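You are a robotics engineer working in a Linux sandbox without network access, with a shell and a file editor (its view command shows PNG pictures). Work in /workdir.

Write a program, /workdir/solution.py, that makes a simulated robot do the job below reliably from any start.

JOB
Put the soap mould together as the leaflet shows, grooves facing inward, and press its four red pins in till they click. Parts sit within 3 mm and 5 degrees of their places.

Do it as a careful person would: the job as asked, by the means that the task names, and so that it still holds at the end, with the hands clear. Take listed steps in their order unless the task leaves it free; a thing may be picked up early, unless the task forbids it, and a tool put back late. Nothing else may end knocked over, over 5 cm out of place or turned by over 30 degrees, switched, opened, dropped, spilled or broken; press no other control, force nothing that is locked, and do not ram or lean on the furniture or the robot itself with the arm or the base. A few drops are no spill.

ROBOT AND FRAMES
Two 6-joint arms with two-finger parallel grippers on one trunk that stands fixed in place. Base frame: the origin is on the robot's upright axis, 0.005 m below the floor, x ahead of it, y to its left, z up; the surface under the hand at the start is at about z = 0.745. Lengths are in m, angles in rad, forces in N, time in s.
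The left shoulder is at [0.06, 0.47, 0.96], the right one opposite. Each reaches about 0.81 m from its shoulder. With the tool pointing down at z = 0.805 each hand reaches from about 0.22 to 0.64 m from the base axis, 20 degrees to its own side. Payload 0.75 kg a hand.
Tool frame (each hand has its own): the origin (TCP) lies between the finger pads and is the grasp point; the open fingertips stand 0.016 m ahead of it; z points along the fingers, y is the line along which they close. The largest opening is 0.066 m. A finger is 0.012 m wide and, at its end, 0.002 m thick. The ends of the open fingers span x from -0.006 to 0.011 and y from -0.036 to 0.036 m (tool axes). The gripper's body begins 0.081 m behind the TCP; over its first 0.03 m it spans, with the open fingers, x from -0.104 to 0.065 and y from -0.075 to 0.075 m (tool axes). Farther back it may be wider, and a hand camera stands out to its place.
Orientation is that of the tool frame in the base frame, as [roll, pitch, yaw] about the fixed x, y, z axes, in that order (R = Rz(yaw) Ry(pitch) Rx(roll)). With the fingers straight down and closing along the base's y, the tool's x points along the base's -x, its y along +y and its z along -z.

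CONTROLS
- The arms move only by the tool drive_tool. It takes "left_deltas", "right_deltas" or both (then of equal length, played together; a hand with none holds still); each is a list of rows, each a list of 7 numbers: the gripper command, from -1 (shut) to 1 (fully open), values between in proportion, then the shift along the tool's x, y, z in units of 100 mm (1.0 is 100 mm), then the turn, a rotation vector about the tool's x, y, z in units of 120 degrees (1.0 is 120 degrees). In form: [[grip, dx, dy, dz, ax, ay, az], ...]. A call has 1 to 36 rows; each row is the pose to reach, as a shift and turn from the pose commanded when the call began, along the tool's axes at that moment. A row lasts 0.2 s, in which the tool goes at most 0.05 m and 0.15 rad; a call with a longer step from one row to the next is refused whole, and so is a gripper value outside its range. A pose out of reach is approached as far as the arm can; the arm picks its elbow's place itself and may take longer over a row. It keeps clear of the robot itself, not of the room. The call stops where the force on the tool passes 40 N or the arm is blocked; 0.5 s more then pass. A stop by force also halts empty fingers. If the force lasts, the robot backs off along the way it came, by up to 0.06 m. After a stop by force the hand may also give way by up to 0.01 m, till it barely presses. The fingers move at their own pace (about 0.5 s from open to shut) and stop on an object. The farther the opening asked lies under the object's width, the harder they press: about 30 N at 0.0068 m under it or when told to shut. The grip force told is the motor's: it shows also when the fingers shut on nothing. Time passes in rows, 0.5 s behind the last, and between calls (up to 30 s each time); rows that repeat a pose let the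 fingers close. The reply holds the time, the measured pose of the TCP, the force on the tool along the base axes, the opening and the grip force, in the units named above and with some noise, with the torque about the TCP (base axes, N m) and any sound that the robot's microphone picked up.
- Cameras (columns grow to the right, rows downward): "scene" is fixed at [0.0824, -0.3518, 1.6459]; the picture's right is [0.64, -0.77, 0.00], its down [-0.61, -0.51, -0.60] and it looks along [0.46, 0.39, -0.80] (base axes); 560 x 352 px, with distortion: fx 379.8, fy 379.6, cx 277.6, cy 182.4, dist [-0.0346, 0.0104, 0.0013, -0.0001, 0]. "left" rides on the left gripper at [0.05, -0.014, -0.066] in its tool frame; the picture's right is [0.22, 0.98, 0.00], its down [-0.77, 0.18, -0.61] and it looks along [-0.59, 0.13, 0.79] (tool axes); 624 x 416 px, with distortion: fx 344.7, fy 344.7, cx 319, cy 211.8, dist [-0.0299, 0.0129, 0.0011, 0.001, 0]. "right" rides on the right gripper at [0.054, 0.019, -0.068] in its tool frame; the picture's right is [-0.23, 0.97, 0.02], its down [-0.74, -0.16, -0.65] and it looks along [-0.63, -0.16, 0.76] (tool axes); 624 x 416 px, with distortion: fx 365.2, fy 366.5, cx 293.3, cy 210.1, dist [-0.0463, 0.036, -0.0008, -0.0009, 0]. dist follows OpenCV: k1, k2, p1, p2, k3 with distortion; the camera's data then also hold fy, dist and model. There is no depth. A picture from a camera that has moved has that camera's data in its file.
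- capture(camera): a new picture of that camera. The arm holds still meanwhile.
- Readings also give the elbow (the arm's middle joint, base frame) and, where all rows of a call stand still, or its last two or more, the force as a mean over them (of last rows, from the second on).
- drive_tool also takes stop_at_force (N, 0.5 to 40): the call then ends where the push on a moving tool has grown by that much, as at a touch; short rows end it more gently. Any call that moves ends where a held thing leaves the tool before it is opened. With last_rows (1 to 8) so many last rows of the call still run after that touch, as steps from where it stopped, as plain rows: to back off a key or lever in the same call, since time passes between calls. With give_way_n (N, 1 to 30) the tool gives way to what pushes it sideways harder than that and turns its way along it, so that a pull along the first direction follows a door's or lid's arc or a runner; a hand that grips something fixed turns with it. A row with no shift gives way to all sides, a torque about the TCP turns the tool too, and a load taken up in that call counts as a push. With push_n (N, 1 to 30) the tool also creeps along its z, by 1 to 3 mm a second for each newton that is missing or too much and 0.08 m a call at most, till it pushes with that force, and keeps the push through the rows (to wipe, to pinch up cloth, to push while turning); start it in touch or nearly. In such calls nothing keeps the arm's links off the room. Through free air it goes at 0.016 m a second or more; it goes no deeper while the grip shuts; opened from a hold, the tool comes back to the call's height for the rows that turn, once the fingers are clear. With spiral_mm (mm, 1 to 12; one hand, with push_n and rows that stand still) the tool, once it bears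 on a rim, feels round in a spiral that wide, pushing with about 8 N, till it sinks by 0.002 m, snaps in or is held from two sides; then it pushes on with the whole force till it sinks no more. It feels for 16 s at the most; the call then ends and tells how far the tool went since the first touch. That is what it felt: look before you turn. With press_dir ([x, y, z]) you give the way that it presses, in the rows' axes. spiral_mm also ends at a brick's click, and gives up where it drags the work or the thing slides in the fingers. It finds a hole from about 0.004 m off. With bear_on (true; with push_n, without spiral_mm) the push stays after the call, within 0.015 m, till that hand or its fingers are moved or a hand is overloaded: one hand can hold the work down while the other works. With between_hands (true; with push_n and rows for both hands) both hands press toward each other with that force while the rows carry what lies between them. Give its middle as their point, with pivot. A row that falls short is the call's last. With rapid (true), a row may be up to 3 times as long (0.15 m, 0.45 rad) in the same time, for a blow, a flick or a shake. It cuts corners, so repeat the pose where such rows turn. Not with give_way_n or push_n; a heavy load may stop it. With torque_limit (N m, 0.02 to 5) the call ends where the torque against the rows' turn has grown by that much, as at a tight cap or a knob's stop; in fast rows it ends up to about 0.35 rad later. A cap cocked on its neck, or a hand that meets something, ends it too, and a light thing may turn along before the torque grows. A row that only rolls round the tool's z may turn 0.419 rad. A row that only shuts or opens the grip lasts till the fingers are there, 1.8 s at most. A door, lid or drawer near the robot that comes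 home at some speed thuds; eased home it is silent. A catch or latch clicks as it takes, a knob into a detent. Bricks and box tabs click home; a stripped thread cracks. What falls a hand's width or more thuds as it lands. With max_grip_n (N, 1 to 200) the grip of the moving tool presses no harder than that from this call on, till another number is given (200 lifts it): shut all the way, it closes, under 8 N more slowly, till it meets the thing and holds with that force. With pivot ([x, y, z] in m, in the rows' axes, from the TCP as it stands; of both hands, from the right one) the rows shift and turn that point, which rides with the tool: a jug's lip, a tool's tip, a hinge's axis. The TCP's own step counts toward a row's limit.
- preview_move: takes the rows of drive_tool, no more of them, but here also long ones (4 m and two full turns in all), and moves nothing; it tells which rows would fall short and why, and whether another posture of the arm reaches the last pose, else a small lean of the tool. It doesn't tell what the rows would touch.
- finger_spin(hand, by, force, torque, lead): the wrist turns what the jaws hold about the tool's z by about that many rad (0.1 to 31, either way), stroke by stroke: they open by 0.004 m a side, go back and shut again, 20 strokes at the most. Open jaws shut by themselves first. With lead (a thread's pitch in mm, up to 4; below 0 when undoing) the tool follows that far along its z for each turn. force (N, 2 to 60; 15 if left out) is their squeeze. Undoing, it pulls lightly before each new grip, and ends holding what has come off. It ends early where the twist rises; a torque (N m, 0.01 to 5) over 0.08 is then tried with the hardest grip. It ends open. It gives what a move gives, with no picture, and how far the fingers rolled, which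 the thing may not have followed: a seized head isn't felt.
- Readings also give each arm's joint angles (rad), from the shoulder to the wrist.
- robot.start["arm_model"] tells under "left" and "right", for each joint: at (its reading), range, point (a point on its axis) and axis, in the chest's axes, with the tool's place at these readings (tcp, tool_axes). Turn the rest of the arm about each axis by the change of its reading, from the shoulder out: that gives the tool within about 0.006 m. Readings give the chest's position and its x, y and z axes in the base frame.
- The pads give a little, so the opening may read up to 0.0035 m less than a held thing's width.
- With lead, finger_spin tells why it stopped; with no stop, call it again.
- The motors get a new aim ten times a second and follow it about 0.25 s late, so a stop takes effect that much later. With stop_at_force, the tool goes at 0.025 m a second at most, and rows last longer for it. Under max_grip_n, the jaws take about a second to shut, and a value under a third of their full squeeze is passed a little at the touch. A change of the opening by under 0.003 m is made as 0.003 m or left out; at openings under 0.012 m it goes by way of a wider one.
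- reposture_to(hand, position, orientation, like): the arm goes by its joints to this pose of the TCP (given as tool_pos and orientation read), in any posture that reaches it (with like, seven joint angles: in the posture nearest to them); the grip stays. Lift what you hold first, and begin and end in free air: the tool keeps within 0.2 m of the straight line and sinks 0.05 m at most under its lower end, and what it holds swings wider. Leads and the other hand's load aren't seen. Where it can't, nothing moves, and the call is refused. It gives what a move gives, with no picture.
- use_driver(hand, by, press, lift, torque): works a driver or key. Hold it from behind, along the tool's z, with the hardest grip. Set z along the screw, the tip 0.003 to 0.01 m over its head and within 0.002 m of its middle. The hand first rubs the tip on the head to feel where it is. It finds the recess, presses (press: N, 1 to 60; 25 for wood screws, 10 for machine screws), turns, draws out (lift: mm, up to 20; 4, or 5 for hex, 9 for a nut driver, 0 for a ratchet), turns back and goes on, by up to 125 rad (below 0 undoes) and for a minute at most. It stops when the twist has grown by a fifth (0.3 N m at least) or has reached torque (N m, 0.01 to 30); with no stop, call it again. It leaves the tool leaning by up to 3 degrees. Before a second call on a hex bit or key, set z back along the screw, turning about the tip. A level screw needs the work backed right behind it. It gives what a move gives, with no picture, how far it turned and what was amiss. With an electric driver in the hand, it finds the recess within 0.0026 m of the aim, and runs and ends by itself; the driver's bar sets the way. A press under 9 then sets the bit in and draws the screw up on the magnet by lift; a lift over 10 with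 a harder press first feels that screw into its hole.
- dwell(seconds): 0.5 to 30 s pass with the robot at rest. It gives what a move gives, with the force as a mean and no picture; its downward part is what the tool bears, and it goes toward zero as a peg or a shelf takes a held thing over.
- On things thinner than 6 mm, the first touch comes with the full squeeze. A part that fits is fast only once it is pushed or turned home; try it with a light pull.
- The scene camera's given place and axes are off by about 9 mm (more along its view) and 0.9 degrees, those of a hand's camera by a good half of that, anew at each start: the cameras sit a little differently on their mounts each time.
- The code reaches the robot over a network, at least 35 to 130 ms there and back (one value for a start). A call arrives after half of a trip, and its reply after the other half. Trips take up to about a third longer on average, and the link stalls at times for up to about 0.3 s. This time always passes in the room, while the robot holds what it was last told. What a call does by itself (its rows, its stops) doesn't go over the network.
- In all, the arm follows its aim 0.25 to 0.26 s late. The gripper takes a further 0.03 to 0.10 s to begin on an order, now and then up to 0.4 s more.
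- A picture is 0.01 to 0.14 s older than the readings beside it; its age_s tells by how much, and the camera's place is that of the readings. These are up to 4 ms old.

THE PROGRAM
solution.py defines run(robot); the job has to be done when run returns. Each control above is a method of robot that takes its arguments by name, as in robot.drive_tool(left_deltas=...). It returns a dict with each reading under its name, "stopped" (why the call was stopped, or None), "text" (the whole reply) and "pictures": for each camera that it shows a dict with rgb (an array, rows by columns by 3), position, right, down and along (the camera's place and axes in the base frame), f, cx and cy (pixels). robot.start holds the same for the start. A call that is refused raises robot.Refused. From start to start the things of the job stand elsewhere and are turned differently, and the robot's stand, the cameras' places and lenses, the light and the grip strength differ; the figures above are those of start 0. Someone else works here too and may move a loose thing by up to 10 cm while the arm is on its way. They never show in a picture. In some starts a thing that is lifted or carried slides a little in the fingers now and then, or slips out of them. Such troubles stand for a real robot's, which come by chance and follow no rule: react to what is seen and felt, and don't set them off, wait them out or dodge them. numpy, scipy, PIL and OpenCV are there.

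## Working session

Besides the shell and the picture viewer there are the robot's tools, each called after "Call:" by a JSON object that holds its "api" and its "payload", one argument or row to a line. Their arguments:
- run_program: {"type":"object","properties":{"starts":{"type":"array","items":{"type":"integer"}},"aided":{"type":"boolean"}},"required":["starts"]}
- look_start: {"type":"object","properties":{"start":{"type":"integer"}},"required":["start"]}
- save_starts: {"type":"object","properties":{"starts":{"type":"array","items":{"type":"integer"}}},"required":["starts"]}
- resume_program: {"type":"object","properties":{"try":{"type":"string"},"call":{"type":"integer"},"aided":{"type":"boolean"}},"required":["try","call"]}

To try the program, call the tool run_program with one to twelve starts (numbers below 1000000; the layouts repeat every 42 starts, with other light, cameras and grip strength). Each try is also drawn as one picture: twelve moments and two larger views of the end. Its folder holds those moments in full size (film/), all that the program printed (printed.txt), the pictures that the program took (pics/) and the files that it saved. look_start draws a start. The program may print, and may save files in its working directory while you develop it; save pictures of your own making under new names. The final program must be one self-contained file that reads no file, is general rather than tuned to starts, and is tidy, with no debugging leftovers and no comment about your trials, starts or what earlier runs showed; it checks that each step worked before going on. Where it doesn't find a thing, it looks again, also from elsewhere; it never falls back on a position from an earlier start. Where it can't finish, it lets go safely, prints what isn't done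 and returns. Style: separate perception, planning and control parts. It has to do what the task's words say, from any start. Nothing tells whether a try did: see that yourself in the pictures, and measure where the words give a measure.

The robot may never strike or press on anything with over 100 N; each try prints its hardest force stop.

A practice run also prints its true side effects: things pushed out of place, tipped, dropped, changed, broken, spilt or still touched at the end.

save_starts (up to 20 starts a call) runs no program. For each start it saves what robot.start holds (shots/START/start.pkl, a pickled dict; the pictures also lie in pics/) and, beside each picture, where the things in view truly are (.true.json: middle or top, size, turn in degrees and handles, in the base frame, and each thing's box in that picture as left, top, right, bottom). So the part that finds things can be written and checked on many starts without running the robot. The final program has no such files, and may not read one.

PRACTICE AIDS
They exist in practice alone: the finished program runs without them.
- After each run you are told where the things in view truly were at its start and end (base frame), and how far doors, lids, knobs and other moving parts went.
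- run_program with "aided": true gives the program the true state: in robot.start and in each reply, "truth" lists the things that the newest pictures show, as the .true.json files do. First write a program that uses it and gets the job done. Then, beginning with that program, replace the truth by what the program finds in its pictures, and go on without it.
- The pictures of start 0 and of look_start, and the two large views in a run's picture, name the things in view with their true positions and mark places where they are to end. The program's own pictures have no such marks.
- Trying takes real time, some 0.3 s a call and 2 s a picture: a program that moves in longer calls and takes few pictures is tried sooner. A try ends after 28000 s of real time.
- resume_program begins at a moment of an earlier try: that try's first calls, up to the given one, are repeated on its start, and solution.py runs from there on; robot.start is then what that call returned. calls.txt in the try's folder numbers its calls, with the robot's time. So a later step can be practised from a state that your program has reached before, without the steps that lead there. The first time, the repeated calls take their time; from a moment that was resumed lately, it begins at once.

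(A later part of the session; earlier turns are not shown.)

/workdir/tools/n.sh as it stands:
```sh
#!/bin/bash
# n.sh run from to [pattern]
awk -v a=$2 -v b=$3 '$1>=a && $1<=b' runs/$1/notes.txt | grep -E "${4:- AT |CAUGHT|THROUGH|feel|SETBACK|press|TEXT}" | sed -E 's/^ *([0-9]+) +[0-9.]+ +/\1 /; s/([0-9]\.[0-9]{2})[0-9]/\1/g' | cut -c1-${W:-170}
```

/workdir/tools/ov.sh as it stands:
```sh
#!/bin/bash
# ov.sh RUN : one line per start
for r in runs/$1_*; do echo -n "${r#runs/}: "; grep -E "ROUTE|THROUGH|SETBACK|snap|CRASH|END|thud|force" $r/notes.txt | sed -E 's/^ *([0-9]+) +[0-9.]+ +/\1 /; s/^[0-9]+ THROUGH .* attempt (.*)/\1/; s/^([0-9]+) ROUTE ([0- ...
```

Call:
{"api": "run_program", "payload": {
  "starts": [150,154,157,146,156,152,170,173,176,179,182,185],
  "aided": true
}}

```text
start 150: the program ran to its end; ended at 2039 s after 1096 calls; force stops 0; side effects: sm pin0 on the floor; picture: runs/039_start150/film.png
truly, at the start (base frame, m): long mould wall middle [0.621, 0.226, 0.762], turned -4.0 degrees; short mould wall middle [0.707, 0.342, 0.762], turned -16.0 degrees; long mould wall middle [0.622, 0.439, 0.762], turned 156.0 degrees; short mould wall middle [0.548, 0.314, 0.762], turned 170.0 degrees; long divider middle [0.555, -0.208, 0.768], turned 135.0 degrees; long divider middle [0.534, -0.229, 0.768], turned 135.0 degrees; short divider middle [0.513, -0.249, 0.768], turned 135.0 degrees; short divider middle [0.492, -0.27, 0.768], turned 135.0 degrees; short divider middle [0.472, -0.291, 0.768], turned 135.0 degrees; short divider middle [0.451, -0.312, 0.768], turned -45.0 degrees; locking pin middle [0.37, 0.195, 0.747], turned 51.0 degrees; locking pin middle [0.387, -0.002, 0.748], turned 178.0 degrees;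 locking pin middle [0.329, -0.085, 0.747], turned -110.0 degrees; locking pin middle [0.382, -0.114, 0.747], turned 170.0 degrees; pin block middle [0.369, 0.056, 0.757], turned -99.0 degrees; mould base middle [0.533, 0.056, 0.751], turned -95.0 degrees
truly, at the end (base frame, m): long mould wall middle [0.449, 0.063, 0.779], turned -95.0 degrees; short mould wall middle [0.523, -0.061, 0.779], turned -5.0 degrees; long mould wall middle [0.617, 0.049, 0.779], turned 85.0 degrees; short mould wall middle [0.543, 0.173, 0.779], turned 175.0 degrees; long divider middle [0.555, -0.208, 0.768], turned 135.0 degrees; long divider middle [0.534, -0.229, 0.768], turned 135.0 degrees; short divider middle [0.513, -0.249, 0.768], turned 135.0 degrees; short divider middle [0.492, -0.27, 0.768], turned 135.0 degrees; short divider middle [0.472, -0.291, 0.768], turned 135.0 degrees; short divider middle [0.451, -0.312, 0.768], turned -45.0 degrees; locking pin middle [0.627, 0.165, 0.784], turned 98.0 degrees; locking pin middle [0.439, -0.054, 0.784], turned 175.0 degrees; locking pin middle [0.607, -0.068, 0.785], turned -98.0 degrees; divider holder middle [0.503, -0.26, 0.75], turned -135.0 degrees; pin block middle [0.354, 0.061, 0.757], turned -97.0 degrees
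Setback: the right hand met something.
Setback: the pin slipped out of the left hand.
Setback: there is no way to put in a pin.
Setback: there is no way to put in a pin.
Setback: there is no way to put in a pin.
Setback: there is no way to put in a pin.
Setback: there is no way to put in a pin.
Setback: there is no way to put in a pin.
Setback: there is no way to put in a pin.
Setback: there is no way to put in a pin.
Not done: 1 of the pins are not in place.
Not done: 2 of the long dividers are not in place.
Not done: 4 of the short dividers are not in place.

start 154: the program ran to its end; ended at 1643 s after 1219 calls; force stops 0; side effects: none; picture: runs/039_start154/film.png
truly, at the start (base frame, m): long mould wall middle [0.53, 0.185, 0.753], turned -4.0 degrees; short mould wall middle [0.484, 0.291, 0.753], turned -8.0 degrees; long mould wall middle [0.475, 0.229, 0.753], turned -6.0 degrees; short mould wall middle [0.537, 0.385, 0.753], turned 174.0 degrees; long divider middle [0.481, -0.219, 0.759], turned -161.0 degrees; long divider middle [0.49, -0.245, 0.759], turned -161.0 degrees; short divider middle [0.5, -0.272, 0.759], turned -161.0 degrees; short divider middle [0.509, -0.298, 0.759], turned -161.0 degrees; short divider middle [0.518, -0.324, 0.759], turned -161.0 degrees; short divider middle [0.528, -0.351, 0.759], turned -161.0 degrees; locking pin middle [0.251, -0.134, 0.739], turned -75.0 degrees; locking pin middle [0.338, -0.247, 0.739], turned 176.0 degrees; locking pin middle [0.309, 0.158, 0.739], turned -113.0 degrees; locking pin middle [0.233, -0.201, 0.739], turned -71.0 degrees; pin block middle [0.274, -0.005, 0.748], turned -96.0 degrees; mould base middle [0.438, -0.021, 0.743], turned -96.0 degrees
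truly, at the end (base frame, m): long mould wall middle [0.358, -0.014, 0.77], turned -96.0 degrees; short mould wall middle [0.427, -0.132, 0.77], turned -6.0 degrees; long mould wall middle [0.551, 0.128, 0.767], turned 101.0 degrees; short mould wall middle [0.45, 0.088, 0.77], turned 174.0 degrees; long divider middle [0.414, -0.02, 0.772], turned 84.0 degrees; long divider middle [0.463, -0.024, 0.772], turned 84.0 degrees; short divider middle [0.432, -0.084, 0.772], turned -5.0 degrees; short divider middle [0.446, 0.04, 0.772], turned 175.0 degrees; short divider middle [0.441, -0.001, 0.772], turned 175.0 degrees; short divider middle [0.436, -0.043, 0.772], turned -5.0 degrees; locking pin middle [0.369, 0.097, 0.774], turned -172.0 degrees; locking pin middle [0.347, -0.124, 0.774], turned -70.0 degrees; locking pin middle [0.529, 0.081, 0.774], turned 69.0 degrees; divider holder middle [0.505, -0.285, 0.742], turned -72.0 degrees
Setback: the pictures of the base disagree.
Setback: the short wall does not sit in its place.
Setback: the long divider cannot be made out in the right hand.
The mould is put together and its pins are pressed home.

start 157: the program ran to its end; ended at 1288 s after 987 calls; force stops 0; side effects: none; picture: runs/039_start157/film.png
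truly, at the start (base frame, m): long mould wall middle [0.359, 0.241, 0.76], turned 1.0 degrees; short mould wall middle [0.422, 0.371, 0.76], turned -11.0 degrees; long mould wall middle [0.369, 0.312, 0.76], turned -5.0 degrees; short mould wall middle [0.49, 0.472, 0.76], turned -148.0 degrees; long divider middle [0.474, -0.129, 0.766], turned -172.0 degrees; long divider middle [0.477, -0.157, 0.766], turned -172.0 degrees; short divider middle [0.481, -0.186, 0.766], turned -172.0 degrees; short divider middle [0.485, -0.215, 0.766], turned -172.0 degrees; short divider middle [0.489, -0.243, 0.766], turned -172.0 degrees; short divider middle [0.493, -0.272, 0.766], turned -172.0 degrees; locking pin middle [0.234, 0.147, 0.746], turned 113.0 degrees; locking pin middle [0.313, -0.144, 0.746], turned 126.0 degrees; locking pin middle [0.239, -0.137, 0.746], turned -157.0 degrees; locking pin middle [0.32, -0.294, 0.746], turned -62.0 degrees; mould base middle [0.459, 0.067, 0.75], turned -92.0 degrees; pin block middle [0.252, 0.022, 0.755], turned -87.0 degrees
truly, at the end (base frame, m): long mould wall middle [0.543, 0.063, 0.777], turned 88.0 degrees; short mould wall middle [0.465, 0.181, 0.777], turned 178.0 degrees; long mould wall middle [0.377, 0.069, 0.777], turned -92.0 degrees; short mould wall middle [0.455, -0.048, 0.777], turned -2.0 degrees; long divider middle [0.435, 0.067, 0.779], turned -92.0 degrees; long divider middle [0.486, 0.065, 0.779], turned -92.0 degrees; short divider middle [0.458, 0.002, 0.779], turned 178.0 degrees; short divider middle [0.461, 0.088, 0.779], turned -2.0 degrees; short divider middle [0.463, 0.131, 0.779], turned -2.0 degrees; short divider middle [0.46, 0.044, 0.779], turned 178.0 degrees; locking pin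 middle [0.547, 0.177, 0.781], turned 90.0 degrees; locking pin middle [0.537, -0.051, 0.781], turned -89.0 degrees; locking pin middle [0.382, 0.184, 0.781], turned -126.0 degrees; locking pin middle [0.372, -0.044, 0.781], turned -172.0 degrees; divider holder middle [0.484, -0.202, 0.748], turned -82.0 degrees
The mould is put together and its pins are pressed home.

start 146: the program ran to its end; ended at 1591 s after 1218 calls; force stops 2, the hardest at 42 N; side effects: none; picture: runs/039_start146/film.png
truly, at the start (base frame, m): long mould wall middle [0.421, 0.308, 0.767], turned 2.0 degrees; short mould wall middle [0.376, 0.4, 0.767], turned -172.0 degrees; long mould wall middle [0.448, 0.348, 0.767], turned 3.0 degrees; short mould wall middle [0.349, 0.486, 0.767], turned 180.0 degrees; long divider middle [0.447, -0.104, 0.774], turned -156.0 degrees; long divider middle [0.459, -0.131, 0.774], turned -156.0 degrees; short divider middle [0.471, -0.158, 0.774], turned -156.0 degrees; short divider middle [0.483, -0.185, 0.774], turned -156.0 degrees; short divider middle [0.494, -0.212, 0.774], turned -156.0 degrees; short divider middle [0.484, -0.249, 0.774], turned -156.0 degrees; locking pin middle [0.321, 0.267, 0.753], turned 64.0 degrees; locking pin middle [0.261, -0.037, 0.753], turned -149.0 degrees; locking pin middle [0.271, -0.1, 0.753], turned -104.0 degrees; locking pin middle [0.234, 0.264, 0.753], turned 54.0 degrees; divider holder middle [0.477, -0.171, 0.756], turned -66.0 degrees; pin block middle [0.267, 0.098, 0.763], turned -88.0 degrees
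truly, at the end (base frame, m): long mould wall middle [0.348, 0.1, 0.785], turned -88.0 degrees; short mould wall middle [0.429, 0.22, 0.785], turned -178.0 degrees; long mould wall middle [0.517, 0.107, 0.785], turned 92.0 degrees; short mould wall middle [0.437, -0.013, 0.785], turned 2.0 degrees; long divider middle [0.459, 0.105, 0.787], turned -88.0 degrees; long divider middle [0.407, 0.102, 0.787], turned -88.0 degrees; short divider middle [0.432, 0.125, 0.787], turned 2.0 degrees; short divider middle [0.434, 0.081, 0.787], turned 2.0 degrees; short divider middle [0.436, 0.038, 0.787], turned -178.0 degrees; short divider middle [0.431, 0.169, 0.787], turned -178.0 degrees; locking pin middle [0.344, 0.217, 0.789], turned 81.0 degrees; locking pin middle [0.352, -0.016, 0.789], turned -153.0 degrees; locking pin middle [0.52, -0.01, 0.789], turned -98.0 degrees; locking pin middle [0.513, 0.223, 0.79], turned -122.0 degrees; divider holder middle [0.477, -0.172, 0.756], turned -66.0 degrees; pin block middle [0.267, 0.098, 0.763], turned -88.0 degrees
Setback: the right hand met something.
The mould is put together and its pins are pressed home.

start 156: the program ran to its end; ended at 1437 s after 1092 calls; force stops 0; side effects: none; picture: runs/039_start156/film.png
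truly, at the start (base frame, m): long mould wall middle [0.559, 0.126, 0.753], turned 8.0 degrees; short mould wall middle [0.514, 0.217, 0.753], turned -2.0 degrees; long mould wall middle [0.526, 0.326, 0.753], turned 20.0 degrees; short mould wall middle [0.388, 0.392, 0.753], turned 15.0 degrees; long divider middle [0.564, -0.27, 0.759], turned 176.0 degrees; long divider middle [0.562, -0.298, 0.759], turned 176.0 degrees; short divider middle [0.56, -0.326, 0.759], turned 176.0 degrees; short divider middle [0.558, -0.354, 0.759], turned 176.0 degrees; short divider middle [0.556, -0.382, 0.759], turned 176.0 degrees; short divider middle [0.554, -0.41, 0.759], turned 176.0 degrees; locking pin middle [0.369, -0.302, 0.74], turned -116.0 degrees; locking pin middle [0.424, 0.14, 0.74], turned 76.0 degrees; locking pin middle [0.303, 0.074, 0.74], turned -130.0 degrees; locking pin middle [0.386, -0.418, 0.74], turned 120.0 degrees; pin block middle [0.329, -0.086, 0.748], turned -85.0 degrees; mould base middle [0.49, -0.072, 0.743], turned -80.0 degrees
truly, at the end (base frame, m): long mould wall middle [0.411, -0.084, 0.77], turned -80.0 degrees; short mould wall middle [0.472, 0.039, 0.77], turned -170.0 degrees; long mould wall middle [0.57, -0.058, 0.77], turned 100.0 degrees; short mould wall middle [0.509, -0.181, 0.77], turned 10.0 degrees; long divider middle [0.515, -0.067, 0.772], turned -80.0 degrees; long divider middle [0.466, -0.075, 0.772], turned -80.0 degrees; short divider middle [0.48, -0.008, 0.772], turned -171.0 degrees; short divider middle [0.488, -0.05, 0.772], turned -171.0 degrees; short divider middle [0.494, -0.091, 0.772], turned -171.0 degrees; short divider middle [0.501, -0.133, 0.772], turned -170.0 degrees; locking pin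 middle [0.588, -0.168, 0.774], turned 149.0 degrees; locking pin middle [0.551, 0.052, 0.774], turned 111.0 degrees; locking pin middle [0.392, 0.025, 0.774], turned 96.0 degrees; locking pin middle [0.429, -0.195, 0.774], turned -38.0 degrees; divider holder middle [0.559, -0.341, 0.742], turned -95.0 degrees; pin block middle [0.329, -0.086, 0.748], turned -85.0 degrees
Setback: the pictures of the base disagree.
The mould is put together and its pins are pressed home.

start 152: the program ran to its end; ended at 1690 s after 1239 calls; force stops 0; side effects: none; picture: runs/039_start152/film.png
truly, at the start (base frame, m): long mould wall middle [0.507, 0.186, 0.752], turned -1.0 degrees; short mould wall middle [0.603, 0.281, 0.752], turned -3.0 degrees; long mould wall middle [0.532, 0.236, 0.752], turned -1.0 degrees; short mould wall middle [0.585, 0.419, 0.752], turned -63.0 degrees; long divider middle [0.541, -0.252, 0.758], turned -169.0 degrees; long divider middle [0.547, -0.281, 0.758], turned -169.0 degrees; short divider middle [0.553, -0.31, 0.758], turned -169.0 degrees; short divider middle [0.558, -0.339, 0.758], turned -169.0 degrees; short divider middle [0.564, -0.368, 0.758], turned -169.0 degrees; short divider middle [0.57, -0.397, 0.758], turned -169.0 degrees; locking pin middle [0.352, 0.092, 0.738], turned 179.0 degrees; locking pin middle [0.408, -0.184, 0.738], turned -43.0 degrees; locking pin middle [0.359, -0.307, 0.738], turned 142.0 degrees; locking pin middle [0.374, -0.232, 0.738], turned -74.0 degrees; divider holder middle [0.556, -0.325, 0.74], turned -79.0 degrees; pin block middle [0.379, 0.005, 0.748], turned -93.0 degrees
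truly, at the end (base frame, m): long mould wall middle [0.443, 0.007, 0.77], turned -98.0 degrees; short mould wall middle [0.511, -0.121, 0.77], turned -8.0 degrees; long mould wall middle [0.611, -0.017, 0.77], turned 82.0 degrees; short mould wall middle [0.544, 0.112, 0.77], turned 172.0 degrees; long divider middle [0.554, -0.009, 0.772], turned -98.0 degrees; long divider middle [0.502, -0.001, 0.772], turned -98.0 degrees; short divider middle [0.531, 0.017, 0.772], turned -8.0 degrees; short divider middle [0.525, -0.027, 0.772], turned 172.0 degrees; short divider middle [0.518, -0.07, 0.772], turned 172.0 degrees; short divider middle [0.538, 0.06, 0.772], turned -8.0 degrees; locking pin middle [0.628, 0.1, 0.774], turned 100.0 degrees; locking pin middle [0.594, -0.132, 0.774], turned 153.0 degrees; locking pin middle [0.46, 0.124, 0.774], turned -141.0 degrees; locking pin middle [0.427, -0.108, 0.774], turned 118.0 degrees; divider holder middle [0.555, -0.325, 0.74], turned -78.0 degrees
Setback: the right hand met something.
Setback: the long divider does not sit in its place.
The mould is put together and its pins are pressed home.

start 170: the program ran to its end; ended at 1429 s after 1105 calls; force stops 0; side effects: none; picture: runs/039_start170/film.png
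truly, at the start (base frame, m): long mould wall middle [0.409, 0.272, 0.768], turned 8.0 degrees; short mould wall middle [0.324, 0.483, 0.768], turned -148.0 degrees; long mould wall middle [0.416, 0.333, 0.768], turned -1.0 degrees; short mould wall middle [0.246, 0.247, 0.768], turned -80.0 degrees; long divider middle [0.591, -0.102, 0.775], turned 1.0 degrees; long divider middle [0.591, -0.131, 0.775], turned -179.0 degrees; short divider middle [0.592, -0.161, 0.775], turned -179.0 degrees; short divider middle [0.593, -0.19, 0.775], turned -179.0 degrees; short divider middle [0.593, -0.219, 0.775], turned -180.0 degrees; short divider middle [0.594, -0.249, 0.775], turned -179.0 degrees; locking pin middle [0.376, -0.151, 0.754], turned -87.0 degrees; locking pin middle [0.245, 0.094, 0.754], turned -140.0 degrees; locking pin middle [0.412, -0.169, 0.754], turned 76.0 degrees; locking pin middle [0.383, 0.238, 0.754], turned 74.0 degrees; pin block middle [0.299, 0.044, 0.764], turned -76.0 degrees; mould base middle [0.459, 0.083, 0.758], turned -76.0 degrees
truly, at the end (base frame, m): long mould wall middle [0.542, 0.103, 0.786], turned 104.0 degrees; short mould wall middle [0.432, 0.196, 0.786], turned -166.0 degrees; long mould wall middle [0.378, 0.063, 0.786], turned -76.0 degrees; short mould wall middle [0.488, -0.03, 0.786], turned 14.0 degrees; long divider middle [0.486, 0.089, 0.789], turned 104.0 degrees; long divider middle [0.435, 0.077, 0.789], turned -76.0 degrees; short divider middle [0.445, 0.147, 0.789], turned 14.0 degrees; short divider middle [0.456, 0.104, 0.789], turned 14.0 degrees; short divider middle [0.466, 0.062, 0.789], turned -166.0 degrees; short divider middle [0.476, 0.019, 0.789], turned -166.0 degrees; locking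 pin middle [0.569, -0.01, 0.791], turned -132.0 degrees; locking pin middle [0.513, 0.217, 0.791], turned 62.0 degrees; locking pin middle [0.405, -0.05, 0.791], turned -121.0 degrees; locking pin middle [0.35, 0.176, 0.791], turned 63.0 degrees
The mould is put together and its pins are pressed home.

start 173: the program ran to its end; ended at 1496 s after 1109 calls; force stops 0; side effects: none; picture: runs/039_start173/film.png
truly, at the start (base frame, m): long mould wall middle [0.555, 0.402, 0.763], turned 161.0 degrees; short mould wall middle [0.631, 0.137, 0.763], turned 156.0 degrees; long mould wall middle [0.581, 0.212, 0.763], turned -3.0 degrees; short mould wall middle [0.64, 0.28, 0.763], turned 152.0 degrees; long divider middle [0.523, -0.255, 0.77], turned -45.0 degrees; long divider middle [0.502, -0.276, 0.77], turned 135.0 degrees; short divider middle [0.482, -0.297, 0.77], turned 135.0 degrees; short divider middle [0.461, -0.317, 0.77], turned 135.0 degrees; short divider middle [0.44, -0.338, 0.77], turned 135.0 degrees; short divider middle [0.419, -0.359, 0.77], turned -44.0 degrees; locking pin middle [0.301, -0.061, 0.749], turned 127.0 degrees; locking pin middle [0.399, 0.199, 0.749], turned -110.0 degrees; locking pin middle [0.303, -0.163, 0.75], turned 118.0 degrees; locking pin middle [0.309, -0.275, 0.75], turned -138.0 degrees; pin block middle [0.336, -0.039, 0.759], turned -100.0 degrees; divider holder middle [0.471, -0.307, 0.752], turned -135.0 degrees
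truly, at the end (base frame, m): long mould wall middle [0.588, -0.042, 0.781], turned 76.0 degrees; short mould wall middle [0.478, -0.135, 0.781], turned -14.0 degrees; long mould wall middle [0.424, -0.001, 0.781], turned -104.0 degrees; short mould wall middle [0.535, 0.092, 0.781], turned 166.0 degrees; long divider middle [0.481, -0.015, 0.784], turned -104.0 degrees; long divider middle [0.532, -0.027, 0.784], turned -104.0 degrees; short divider middle [0.501, -0.043, 0.784], turned 166.0 degrees; short divider middle [0.512, 0.0, 0.784], turned -14.0 degrees; short divider middle [0.523, 0.043, 0.784], turned -14.0 degrees; short divider middle [0.491, -0.085, 0.784], turned 166.0 degrees; locking pin middle [0.559, -0.155, 0.786], turned -71.0 degrees; locking pin middle [0.616, 0.072, 0.786], turned 99.0 degrees; locking pin middle [0.452, 0.113, 0.786], turned 180.0 degrees; locking pin middle [0.395, -0.114, 0.786], turned -72.0 degrees; divider holder middle [0.472, -0.31, 0.752], turned -132.0 degrees
Setback: the long divider slipped out of the right hand.
The mould is put together and its pins are pressed home.

start 176: the program ran to its end; ended at 1482 s after 1104 calls; force stops 0; side effects: none; picture: runs/039_start176/film.png
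truly, at the start (base frame, m): long mould wall middle [0.451, 0.496, 0.757], turned 178.0 degrees; short mould wall middle [0.45, 0.304, 0.757], turned 14.0 degrees; long mould wall middle [0.4, 0.351, 0.757], turned 13.0 degrees; short mould wall middle [0.514, 0.438, 0.757], turned 12.0 degrees; long divider middle [0.565, -0.198, 0.763], turned 147.0 degrees; long divider middle [0.55, -0.221, 0.763], turned 147.0 degrees; short divider middle [0.535, -0.245, 0.763], turned 147.0 degrees; short divider middle [0.52, -0.268, 0.763], turned 147.0 degrees; short divider middle [0.504, -0.291, 0.763], turned 147.0 degrees; short divider middle [0.489, -0.315, 0.763], turned 147.0 degrees; locking pin middle [0.427, -0.09, 0.744], turned -118.0 degrees; locking pin middle [0.351, -0.245, 0.744], turned 68.0 degrees; locking pin middle [0.364, -0.185, 0.744], turned -67.0 degrees; locking pin middle [0.284, 0.213, 0.744], turned 170.0 degrees; pin block middle [0.29, 0.064, 0.753], turned -87.0 degrees; mould base middle [0.461, 0.075, 0.748], turned -89.0 degrees
truly, at the end (base frame, m): long mould wall middle [0.38, 0.073, 0.774], turned -90.0 degrees; short mould wall middle [0.462, -0.037, 0.774], turned 1.0 degrees; long mould wall middle [0.541, 0.074, 0.774], turned 90.0 degrees; short mould wall middle [0.46, 0.185, 0.774], turned -179.0 degrees; long divider middle [0.486, 0.074, 0.777], turned -90.0 degrees; long divider middle [0.437, 0.073, 0.777], turned -90.0 degrees; short divider middle [0.462, 0.011, 0.777], turned -179.0 degrees; short divider middle [0.461, 0.094, 0.777], turned 1.0 degrees; short divider middle [0.462, 0.052, 0.777], turned 1.0 degrees; short divider middle [0.461, 0.136, 0.777], turned 1.0 degrees; locking pin middle [0.379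, 0.184, 0.779], turned 109.0 degrees; locking pin middle [0.381, -0.038, 0.779], turned -152.0 degrees; locking pin middle [0.541, -0.037, 0.778], turned -119.0 degrees; locking pin middle [0.54, 0.185, 0.779], turned 104.0 degrees; divider holder middle [0.527, -0.257, 0.746], turned -123.0 degrees; pin block middle [0.29, 0.064, 0.753], turned -87.0 degrees
The mould is put together and its pins are pressed home.

start 179: the program ran to its end; ended at 1660 s after 1376 calls; force stops 0; side effects: none; picture: runs/039_start179/film.png
truly, at the start (base frame, m): long mould wall middle [0.479, 0.363, 0.761], turned 1.0 degrees; short mould wall middle [0.43, 0.2, 0.761], turned -171.0 degrees; long mould wall middle [0.566, 0.457, 0.761], turned -176.0 degrees; short mould wall middle [0.486, 0.275, 0.761], turned 5.0 degrees; long divider middle [0.509, -0.2, 0.767], turned -167.0 degrees; long divider middle [0.515, -0.228, 0.767], turned -167.0 degrees; short divider middle [0.522, -0.256, 0.767], turned -167.0 degrees; short divider middle [0.528, -0.284, 0.767], turned -167.0 degrees; short divider middle [0.534, -0.311, 0.767], turned 13.0 degrees; short divider middle [0.54, -0.339, 0.767], turned -167.0 degrees; locking pin middle [0.367, 0.109, 0.747], turned -133.0 degrees; locking pin middle [0.334, -0.133, 0.747], turned 154.0 degrees; locking pin middle [0.312, -0.222, 0.747], turned 153.0 degrees; locking pin middle [0.37, -0.278, 0.747], turned 105.0 degrees; pin block middle [0.321, 0.012, 0.756], turned -89.0 degrees; mould base middle [0.544, 0.019, 0.751], turned -92.0 degrees
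truly, at the end (base frame, m): long mould wall middle [0.6, 0.033, 0.778], turned 96.0 degrees; short mould wall middle [0.531, -0.089, 0.778], turned 7.0 degrees; long mould wall middle [0.436, 0.014, 0.778], turned -84.0 degrees; short mould wall middle [0.505, 0.136, 0.778], turned -173.0 degrees; long divider middle [0.544, 0.026, 0.781], turned -84.0 degrees; long divider middle [0.494, 0.02, 0.781], turned -84.0 degrees; short divider middle [0.521, 0.002, 0.781], turned -173.0 degrees; short divider middle [0.525, -0.04, 0.781], turned -173.0 degrees; short divider middle [0.516, 0.044, 0.781], turned 7.0 degrees; short divider middle [0.511, 0.087, 0.781], turned -173.0 degrees; locking pin middle [0.586, 0.145, 0.783], turned 176.0 degrees; locking pin middle [0.449, -0.098, 0.784], turned 147.0 degrees; locking pin middle [0.611, -0.08, 0.782], turned -83.0 degrees; divider holder middle [0.525, -0.27, 0.75], turned -77.0 degrees
Setback: the right arm cannot reach that far.
The mould is put together and its pins are pressed home.

start 182: the program ran to its end; ended at 1537 s after 1106 calls; force stops 0; side effects: none; picture: runs/039_start182/film.png
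truly, at the start (base frame, m): long mould wall middle [0.494, 0.453, 0.762], turned -178.0 degrees; short mould wall middle [0.487, 0.509, 0.762], turned 1.0 degrees; long mould wall middle [0.532, 0.34, 0.762], turned 7.0 degrees; short mould wall middle [0.436, 0.41, 0.762], turned -175.0 degrees; long divider middle [0.614, -0.111, 0.768], turned 156.0 degrees; long divider middle [0.602, -0.138, 0.768], turned 156.0 degrees; short divider middle [0.59, -0.165, 0.768], turned 156.0 degrees; short divider middle [0.579, -0.191, 0.768], turned 156.0 degrees; short divider middle [0.567, -0.218, 0.768], turned 156.0 degrees; short divider middle [0.555, -0.244, 0.768], turned 156.0 degrees; locking pin middle [0.324, -0.043, 0.748], turned 143.0 degrees; locking pin middle [0.417, -0.19, 0.748], turned -103.0 degrees; locking pin middle [0.353, 0.329, 0.748], turned 159.0 degrees; locking pin middle [0.363, 0.234, 0.748], turned 68.0 degrees; pin block middle [0.355, 0.092, 0.757], turned -88.0 degrees; mould base middle [0.52, 0.099, 0.752], turned -88.0 degrees
truly, at the end (base frame, m): long mould wall middle [0.437, 0.095, 0.779], turned -88.0 degrees; short mould wall middle [0.515, 0.214, 0.779], turned -177.0 degrees; long mould wall middle [0.604, 0.102, 0.779], turned 92.0 degrees; short mould wall middle [0.525, -0.017, 0.779], turned 3.0 degrees; long divider middle [0.495, 0.098, 0.782], turned -88.0 degrees; long divider middle [0.546, 0.1, 0.782], turned -88.0 degrees; short divider middle [0.521, 0.077, 0.782], turned 3.0 degrees; short divider middle [0.518, 0.164, 0.782], turned 3.0 degrees; short divider middle [0.519, 0.121, 0.782], turned 3.0 degrees; short divider middle [0.523, 0.033, 0.782], turned 2.0 degrees; locking pin middle [0.608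, -0.013, 0.784], turned -100.0 degrees; locking pin middle [0.441, -0.02, 0.784], turned 164.0 degrees; locking pin middle [0.432, 0.21, 0.784], turned 143.0 degrees; locking pin middle [0.598, 0.218, 0.784], turned 72.0 degrees; pin block middle [0.355, 0.092, 0.757], turned -88.0 degrees
The mould is put together and its pins are pressed home.

start 185: the program ran to its end; ended at 1334 s after 1004 calls; force stops 0; side effects: none; picture: runs/039_start185/film.png
truly, at the start (base frame, m): long mould wall middle [0.439, 0.421, 0.752], turned -2.0 degrees; short mould wall middle [0.393, 0.224, 0.752], turned 12.0 degrees; long mould wall middle [0.385, 0.282, 0.752], turned 10.0 degrees; short mould wall middle [0.367, 0.339, 0.752], turned 5.0 degrees; long divider middle [0.511, -0.203, 0.758], turned -146.0 degrees; long divider middle [0.514, -0.235, 0.758], turned 33.0 degrees; short divider middle [0.543, -0.25, 0.758], turned -146.0 degrees; short divider middle [0.559, -0.273, 0.758], turned -146.0 degrees; short divider middle [0.575, -0.297, 0.758], turned -146.0 degrees; short divider middle [0.591, -0.321, 0.758], turned -146.0 degrees; locking pin middle [0.271, 0.146, 0.738], turned 106.0 degrees; locking pin middle [0.333, -0.189, 0.738], turned -176.0 degrees; locking pin middle [0.294, -0.116, 0.738], turned 168.0 degrees; locking pin middle [0.476, 0.191, 0.738], turned -84.0 degrees; pin block middle [0.302, -0.001, 0.747], turned -78.0 degrees; mould base middle [0.459, 0.015, 0.742], turned -80.0 degrees
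truly, at the end (base frame, m): long mould wall middle [0.379, 0.0, 0.769], turned -80.0 degrees; short mould wall middle [0.44, 0.126, 0.769], turned -170.0 degrees; long mould wall middle [0.54, 0.029, 0.769], turned 100.0 degrees; short mould wall middle [0.478, -0.096, 0.769], turned 10.0 degrees; long divider middle [0.435, 0.01, 0.771], turned -80.0 degrees; long divider middle [0.485, 0.019, 0.771], turned 100.0 degrees; short divider middle [0.47, -0.048, 0.771], turned -170.0 degrees; short divider middle [0.456, 0.036, 0.771], turned -170.0 degrees; short divider middle [0.463, -0.006, 0.771], turned -170.0 degrees; short divider middle [0.449, 0.078, 0.771], turned 10.0 degrees; locking pin middle [0.52, 0.14, 0.773], turned 148.0 degrees; locking pin middle [0.397, -0.11, 0.773], turned -113.0 degrees; locking pin middle [0.558, -0.082, 0.773], turned 177.0 degrees; locking pin middle [0.359, 0.112, 0.773], turned 65.0 degrees; divider holder middle [0.55, -0.261, 0.74], turned -57.0 degrees
The mould is put together and its pins are pressed home.
```

View /workdir/runs/039_start154/film.png

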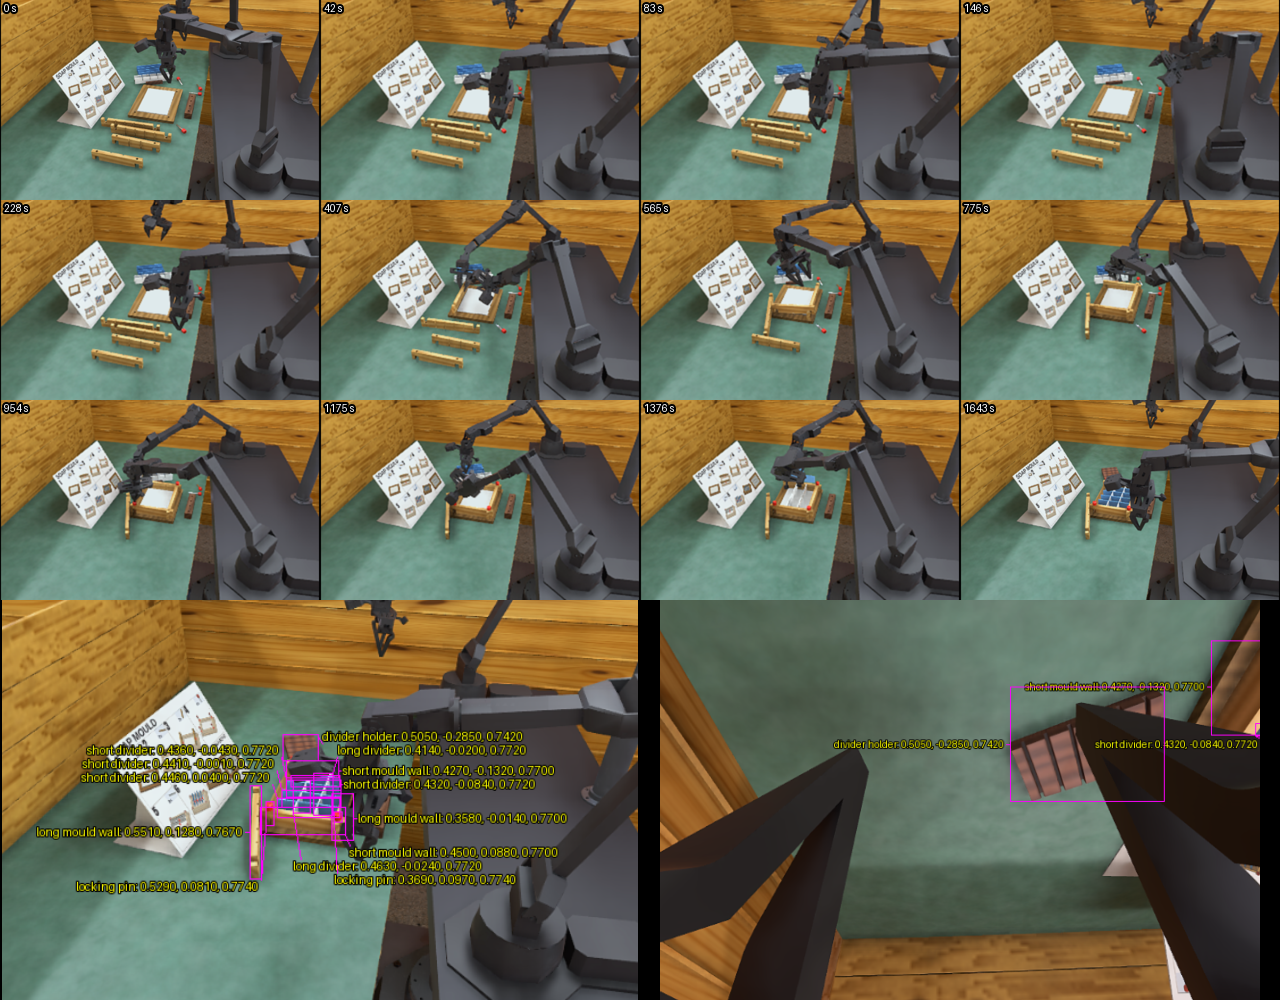

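```bash
cd /workdir && tools/ov.sh 039
```

```text
039_start146: |79 lw0L #0: 0 |123 lw0L #1: 0 |167 sw0L #1: 0 |231 sw0L #0: 0 |310 pn1R [316 right hand met something] |347 pn2R #1: 0 * (437 F) (458 F) |460 pn0R #3: 0 * |522 pn2L #2: 0 * |582 pn4L _ |601 pn0L #0: 0 * |666 ld5R > #0: 3 |798 ld4R #1: 0 |857 sd6R > #0: 0 0 |932 sd6R > #1: 4 0 |1077 sd7R #3: 0 0 |1140 sd7R > #2: 0 0 1218 END 216 2463 
039_start150: |80 lw13L #0: 0 |116 lw0L #1: 0 |169 sw0L #1: 0 |223 sw10L _ |243 sw5L > #0: 0 |385 pn1R #1: 0 * |446 pn1R [452 right hand met something] |507 pn0R #3: 0 * |570 pn1L #0: (582 thud) [582 pin slipped out of the left hand] |636 pn7L _ |656 pn0L #0: 0 * [715 no way to put in a pin] [769 no way to put in a pin] [823 no way to put in a pin] [877 no way to put in a pin] [931 no way to put in a pin] [986 no way to put in a pin] [1040 no way to put in a pin] [1094 no way to put in a pin] 1096 END 521 2359 
039_start152: |121 lw9L > #0: 0 0 0 |229 lw0L #1: 0 |271 sw0L #1: 1 |351 sw9L _ |369 sw5L > #0: 0 |477 pn1L #0: 0 * |535 pn1R #3: 0 * |601 pn2R #1: 0 [642 right hand met something] * |691 pn2R #2: 0 * |752 ld7R #0: 0 [805 ld does not sit in its place] |831 ld2R #1: 0 |888 sd1R #2: 0 0 |949 sd1R #3: 0 1 |1028 sd8R > #1: 1 0 |1130 sd8R > #0: 1 0 1239 END 215 2309 
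039_start154: [52 pictures of the base disagree] |170 lw6L > #0: 0 0 |258 lw0L #1: 0 |295 sw0L #1: 1 [376 short wall does not sit in its place] |418 sw5L > #0: 3 |537 pn1R #3: 0 * |591 pn4L _ |609 pn0L #0: 0 * |672 pn4R _ |690 pn0R #2: 0 * |751 pn6R _ |770 pn0R #1: 0 * |834 ld0R #0: [851 ld unseen right hand] #0: 0 |902 ld0R #1: 0 |957 sd0R #3: 0 0 |1009 sd1R #2: 1 0 |1082 sd3R #1: 0 0 |1134 sd7R > #0: 0 0 1219 END 241 2212 
039_start156: [52 pictures of the base disagree] |132 lw10L > #0: 0 |178 lw0L #1: 0 0 |251 sw2L #1: 1 |338 sw5L > #0: 1 |424 pn0R #1: 0 * |484 pn0L #0: 0 * |544 pn1R #3: 0 * |606 pn2L #2: 0 * |662 ld1R #0: 2 |762 ld0R #1: 1 |817 sd0R #3: 0 0 |877 sd1R #2: 1 0 |955 sd1R #0: 0 0 |1007 sd1R #1: 1 0 1092 END 210 2219 
039_start157: |79 lw1L #0: 0 |121 lw0L #1: 0 |165 sw0L #1: 0 |221 sw4L #0: 2 |328 pn0L #0: 0 * |390 pn2R #3: 0 * |451 pn2R #1: 0 * |509 pn3R #2: 0 * |573 ld3R #0: 0 |626 ld1R #1: 0 |680 sd2R #3: 0 0 |739 sd6R > #1: 0 0 |808 sd6R > #0: 0 0 |882 sd6R > #2: 1 0 987 END 188 1901 
039_start170: |79 lw0L #0: 0 |120 lw0L #1: 0 |158 sw0L #1: 0 |209 sw5L > #0: 0 |285 pn1R #1: 0 * |345 pn1R #3: 0 * |404 pn4L #2: 0 * |473 pn7L _ |493 pn0L #0: 0 * |558 ld5R > #0: 0 |628 ld3R #1: 0 |688 sd1R #3: 0 0 5 |836 sd5R #2: 0 0 |900 sd6R > #0: 2 0 |1005 sd6R > #1: 1 0 1105 END 202 2299 
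039_start173: |80 lw7L > #0: 0 |136 lw0L #1: 0 0 |212 sw0L #1: 0 |271 sw6L > #0: 0 |363 pn2R #2: 0 * |427 pn3R #3: 0 * |490 pn3L #0: 0 * |560 pn4R _ |579 pn0R #1: 0 * |640 ld1R #0: 0 |694 ld0R [705 ld slipped out of the right hand] |735 ld0R #1: 0 |792 sd0R #3: 0 0 |845 sd2R #2: 1 0 |926 sd5R > #0: 0 0 |1006 sd6R > #1: 1 0 1109 END 214 2245 
039_start176: |80 lw1L #0: 0 |121 lw0L #1: 0 |163 sw0L #1: 0 |219 sw3L #0: 3 |363 pn0R #1: 0 * |428 pn1L #0: 0 * |487 pn1R #3: 0 * |551 pn6R > #2: 0 * |626 ld3R #0: 3 |753 ld1R #1: 0 |810 sd2R #3: 0 0 |872 sd6R > #2: 0 0 |946 sd6R > #0: 0 0 |1024 sd6R > #1: 0 0 1104 END 186 2153 
039_start179: |106 lw7L #0: 0 |152 lw0L #1: 0 |194 sw0L #1: 0 |256 sw5L > #0: 0 |343 pn1R #3: 0 * |405 pn1R #2: 0 * |476 pn1L #0: 0 * |537 pn3R #1: 0 * |605 ld6R > #0: 1 |695 ld6R #1: 0 |751 sd1R #3: 0 4 [926 right reach] > > #2: 0 1 |1027 sd2R #3: 4 0 |1170 sd7R > #0: 2 0 |1280 sd7R > #1: 1 0 1376 END 198 2472 
039_start182: |103 lw5L #0: 0 |141 lw0L #1: 0 |182 sw0L #1: 0 |236 sw5L #0: 0 |346 pn0R #3: 0 * |412 pn0L #2: 0 * |474 pn3R #1: 0 * |537 pn5L _ |556 pn0L #0: 0 * |619 ld6R > #0: 0 |682 ld9R > #1: 2 |783 sd5R > #0: 0 0 |852 sd5R > #1: 1 0 |943 sd6R > #2: 0 0 |1022 sd6R > #3: 0 0 1106 END 229 2269 
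039_start185: |79 lw1L #0: 0 |123 lw0L #1: 0 |167 sw0L #1: 0 |227 sw5L > #0: 0 |300 pn0R #1: 0 * |361 pn1L #2: 0 * |429 pn2R #3: 0 * |489 pn4L #0: 0 * |552 ld5R #1: 0 |600 ld6R #0: 1 |674 sd1R #2: 1 0 |759 sd1R #3: 1 0 |836 sd4R #1: 0 0 |893 sd6R > #0: 0 0 1004 END 176 2002 
```

```bash
cd /workdir && W=200 tools/n.sh 039_start154 295 420 "ROUTE| AT |CAUGHT|THROUGH|SETBACK|TEXT|mould|PLACED|seated|STOCK|STUCK|COAX|guesses|follow"; ls runs/039_start154/k_03*
```

```text
295 seated long wall 1 [72.8 68.9 68.8 68.9 68.8]
295 mould [-0.1 -0.2 -0.5] [-0.2 0.7 -0.2 -1.8] [0.4 -1.1 0.4 0.5]
295 PLACED long wall 1 True [0.4 -1.1 0.5 0.4 0.5 0.2 0.5 -0.5 0.4]
295 ROUTE 0.0 short wall pick L x0 z20 t-0u at [527.4 387.2]
297 follow short wall 1 0.75 [0.0 0.3 0.0 0.0 0.0 1.4]
299 follow short wall 1 0.77 [-0.2 0.0 -0.0 -0.9 -0.5 0.3]
303 ROUTE 0.0 short wall fit L 1
308 follow long wall 1 0.07 [5.6 -2.6 0.0 0.0 0.1 42.0]
308 mould [0.0 0.2 -0.5] [-0.1 0.7 -0.1 -1.8] [0.4 -1.1 0.4 0.6]
308 AT 40.60 [0.8 -3.7 36.4 -2.0 -5.8 35.2] push 0.63 
312 follow long wall 1 0.08 [7.4 1.6 -0.0 -0.1 0.0 -40.2]
312 mould [0.0 0.1 -0.2] [0.1 0.7 0.1 -1.9] [0.4 -1.1 0.4 0.6]
312 AT 40.60 [0.3 -0.0 24.8 -2.6 0.7 28.2] push -0.44 
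319 mould [0.0 0.1 -0.2] [0.1 0.7 0.1 -2.0] [0.4 -1.1 0.4 0.6]
319 AT 40.60 [3.1 1.4 12.9 0.1 0.7 5.7] push -2.22 
328 mould [-0.0 0.0 -0.3] [0.1 0.7 0.1 -2.0] [0.5 -1.0 0.5 0.6]
328 AT 40.60 [1.4 0.5 4.4 -1.5 0.1 -2.5] push 1.08 
337 mould [-0.1 0.3 -1.2] [0.1 0.7 0.1 -2.1] [-0.6 -1.1 -0.6 0.5]
337 AT 40.60 [-2.2 -0.6 0.1 -5.7 -0.7 -12.6] push 1.89 
337 CAUGHT short wall 1 41.80 [1.0 0.0] [1.0 0.0]
345 follow long wall 1 0.07 [7.6 0.9 -0.0 -0.1 0.0 -15.1]
345 mould [-0.2 0.0 1.7] [0.1 0.7 0.1 -1.8] [-0.8 -3.7 -0.8 0.9]
345 AT 40.60 [1.5 -1.8 27.3 -3.8 -2.6 21.5] push -0.12 
351 mould [-0.0 -0.1 0.5] [-0.1 0.7 -0.1 -1.9] [-0.8 -4.3 -0.9 0.9]
351 AT 40.60 [6.1 0.1 10.9 0.3 -0.1 4.7] push -1.77 
361 mould [0.0 -0.2 0.0] [-0.1 0.8 -0.2 -2.4] [-0.4 -4.3 -0.4 0.9]
361 AT 40.60 [5.5 0.8 1.3 -0.8 0.2 -4.1] push 0.97 
367 mould [0.1 -0.3 -0.3] [0.1 0.8 0.1 -2.5] [0.5 -3.1 0.5 0.7]
367 AT 40.60 [-0.3 0.5 -2.3 -5.5 -1.2 -7.9] push 0.68 
367 THROUGH short wall 1 41.80 [0.0 0.0] attempt 1
376 seated short wall 1 [21.5 16.1 18.5 33.5 17.5 11.4 8.6 14.0 10.9 12.6 15.9 22.4 13.1 17.7 18.0 33.9 15.9 9.3 3.8 16.1 15.7 5.9 10.6 10.2 11.3]
376 SETBACK the short wall does not sit in its place
380 mould 0.40 [428.1 -20.4 731.3] -95.60
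406 seated long wall 1 [69.3 65.5 65.4 65.5 65.5]
406 PLACED long wall 1 True [0.5 -2.2 0.5 0.5 0.2 0.7 0.5 -1.7 0.6]
406 seated long wall 0 [16.2 12.4 11.9 12.3 12.2]
406 seated short wall 1 [24.4 36.6 33.0 33.3 37.1 8.7 6.9 12.4 8.6 16.5 21.5 28.2 18.3 30.3 21.4 48.8 38.8 23.4 12.3 36.3 34.4 15.6 35.1 32.0 15.1]
406 PLACED short wall 1 False [10.0 1.9 0.3 8.6 1.8 24.5 4.4 0.4 12.1]
406 seated short wall 0 [21.3 17.3 2.6 6.3 8.8 2.8 5.5 3.3 2.4 7.1 3.8 9.7 7.9 6.8 2.4 6.3 6.9 15.8 10.1 16.0 16.7 7.1 12.2 16.4 9.5]
406 guesses long wall [76.3 67.6 41.3 34.8 34.4 34.2 32.2 30.1 27.5 24.7 21.4 20.0]
406 guesses long wall [76.3 67.6 41.3 34.8 34.4 34.2 32.2 30.1 27.5 24.7 21.4 20.0]
406 guesses long divider [85.0 84.4 79.5 78.9 72.6 72.4 36.2 35.0 35.0 33.6 33.6 33.4]
406 guesses long divider [85.0 84.4 79.5 78.9 72.6 72.4 36.2 35.0 35.0 33.6 33.6 33.4]
406 guesses block [77.8 41.8 41.2 36.1 31.4 29.6 27.6 26.1 23.3 21.1 20.1 20.0]
406 guesses pin [69.3 68.1 67.6 67.4 63.7 61.9 59.5 59.4 57.3 56.9 56.7 55.8]
406 STOCK 18 []
406 STUCK overhang [-10.2 6.7] across [-1.4 -1.4] sunk [18.9 -1.0] splay [2.1 2.4]
406 COAX [-6.8 6.7 -6.7 0.9 -1.9] short wall [-1.0 0.0 0.0] 10.32
410 seated short wall 1 [64.0 14.2 8.6 36.4 10.8 8.1 6.6 8.8 5.9 7.8 5.6 12.8 9.1 13.7 10.9 36.2 11.8 10.2 7.5 18.7 10.5 9.6 18.8 10.3 9.8]
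410 follow long wall 1 0.14 [-8.1 5.1 -0.1 0.1 -0.0 10.2]
410 mould [0.3 0.1 -0.1] [10.4 -0.0 8.8 0.7] [0.4 0.8 0.4 -2.1] [0.4 -2.3 0.4 0.4]
410 PLACED short wall 1 False [10.4 -0.0 -0.1 8.8 0.7 24.8 4.6 -0.1 12.0]
418 seated short wall 1 [22.0 66.0 10.9 23.2 65.9 10.0 6.2 7.8 10.4 23.5 6.6 17.0 28.3 66.1 7.1 26.0 66.0 64.7 29.2 64.4 63.5 43.9 30.6 41.3 6.8]
418 follow long wall 1 0.16 [-7.9 5.8 0.1 0.6 -0.1 12.1]
418 mould [0.5 0.2 -0.2] [0.1 -1.0 0.1 0.5] [0.7 0.8 0.7 -1.9] [0.3 0.1 0.3 -0.3]
418 PLACED short wall 1 True [0.1 -1.0 -0.1 0.1 0.5 0.1 0.0 -1.0 0.0]
418 ROUTE 5.6 short wall pick L x42 z20 t15u at [474.1 293.5]
420 follow short wall 1 0.77 [0.5 -0.6 0.1 -0.2 -0.3 0.9]
runs/039_start154/k_0308_watch.pkl
runs/039_start154/k_0312_watch.pkl
runs/039_start154/k_0319_watch.pkl
runs/039_start154/k_0328_watch.pkl
runs/039_start154/k_0337_watch.pkl
runs/039_start154/k_0345_watch.pkl
runs/039_start154/k_0351_watch.pkl
runs/039_start154/k_0361_watch.pkl
runs/039_start154/k_0367_watch.pkl
runs/039_start154/k_0376_placed.pkl
```

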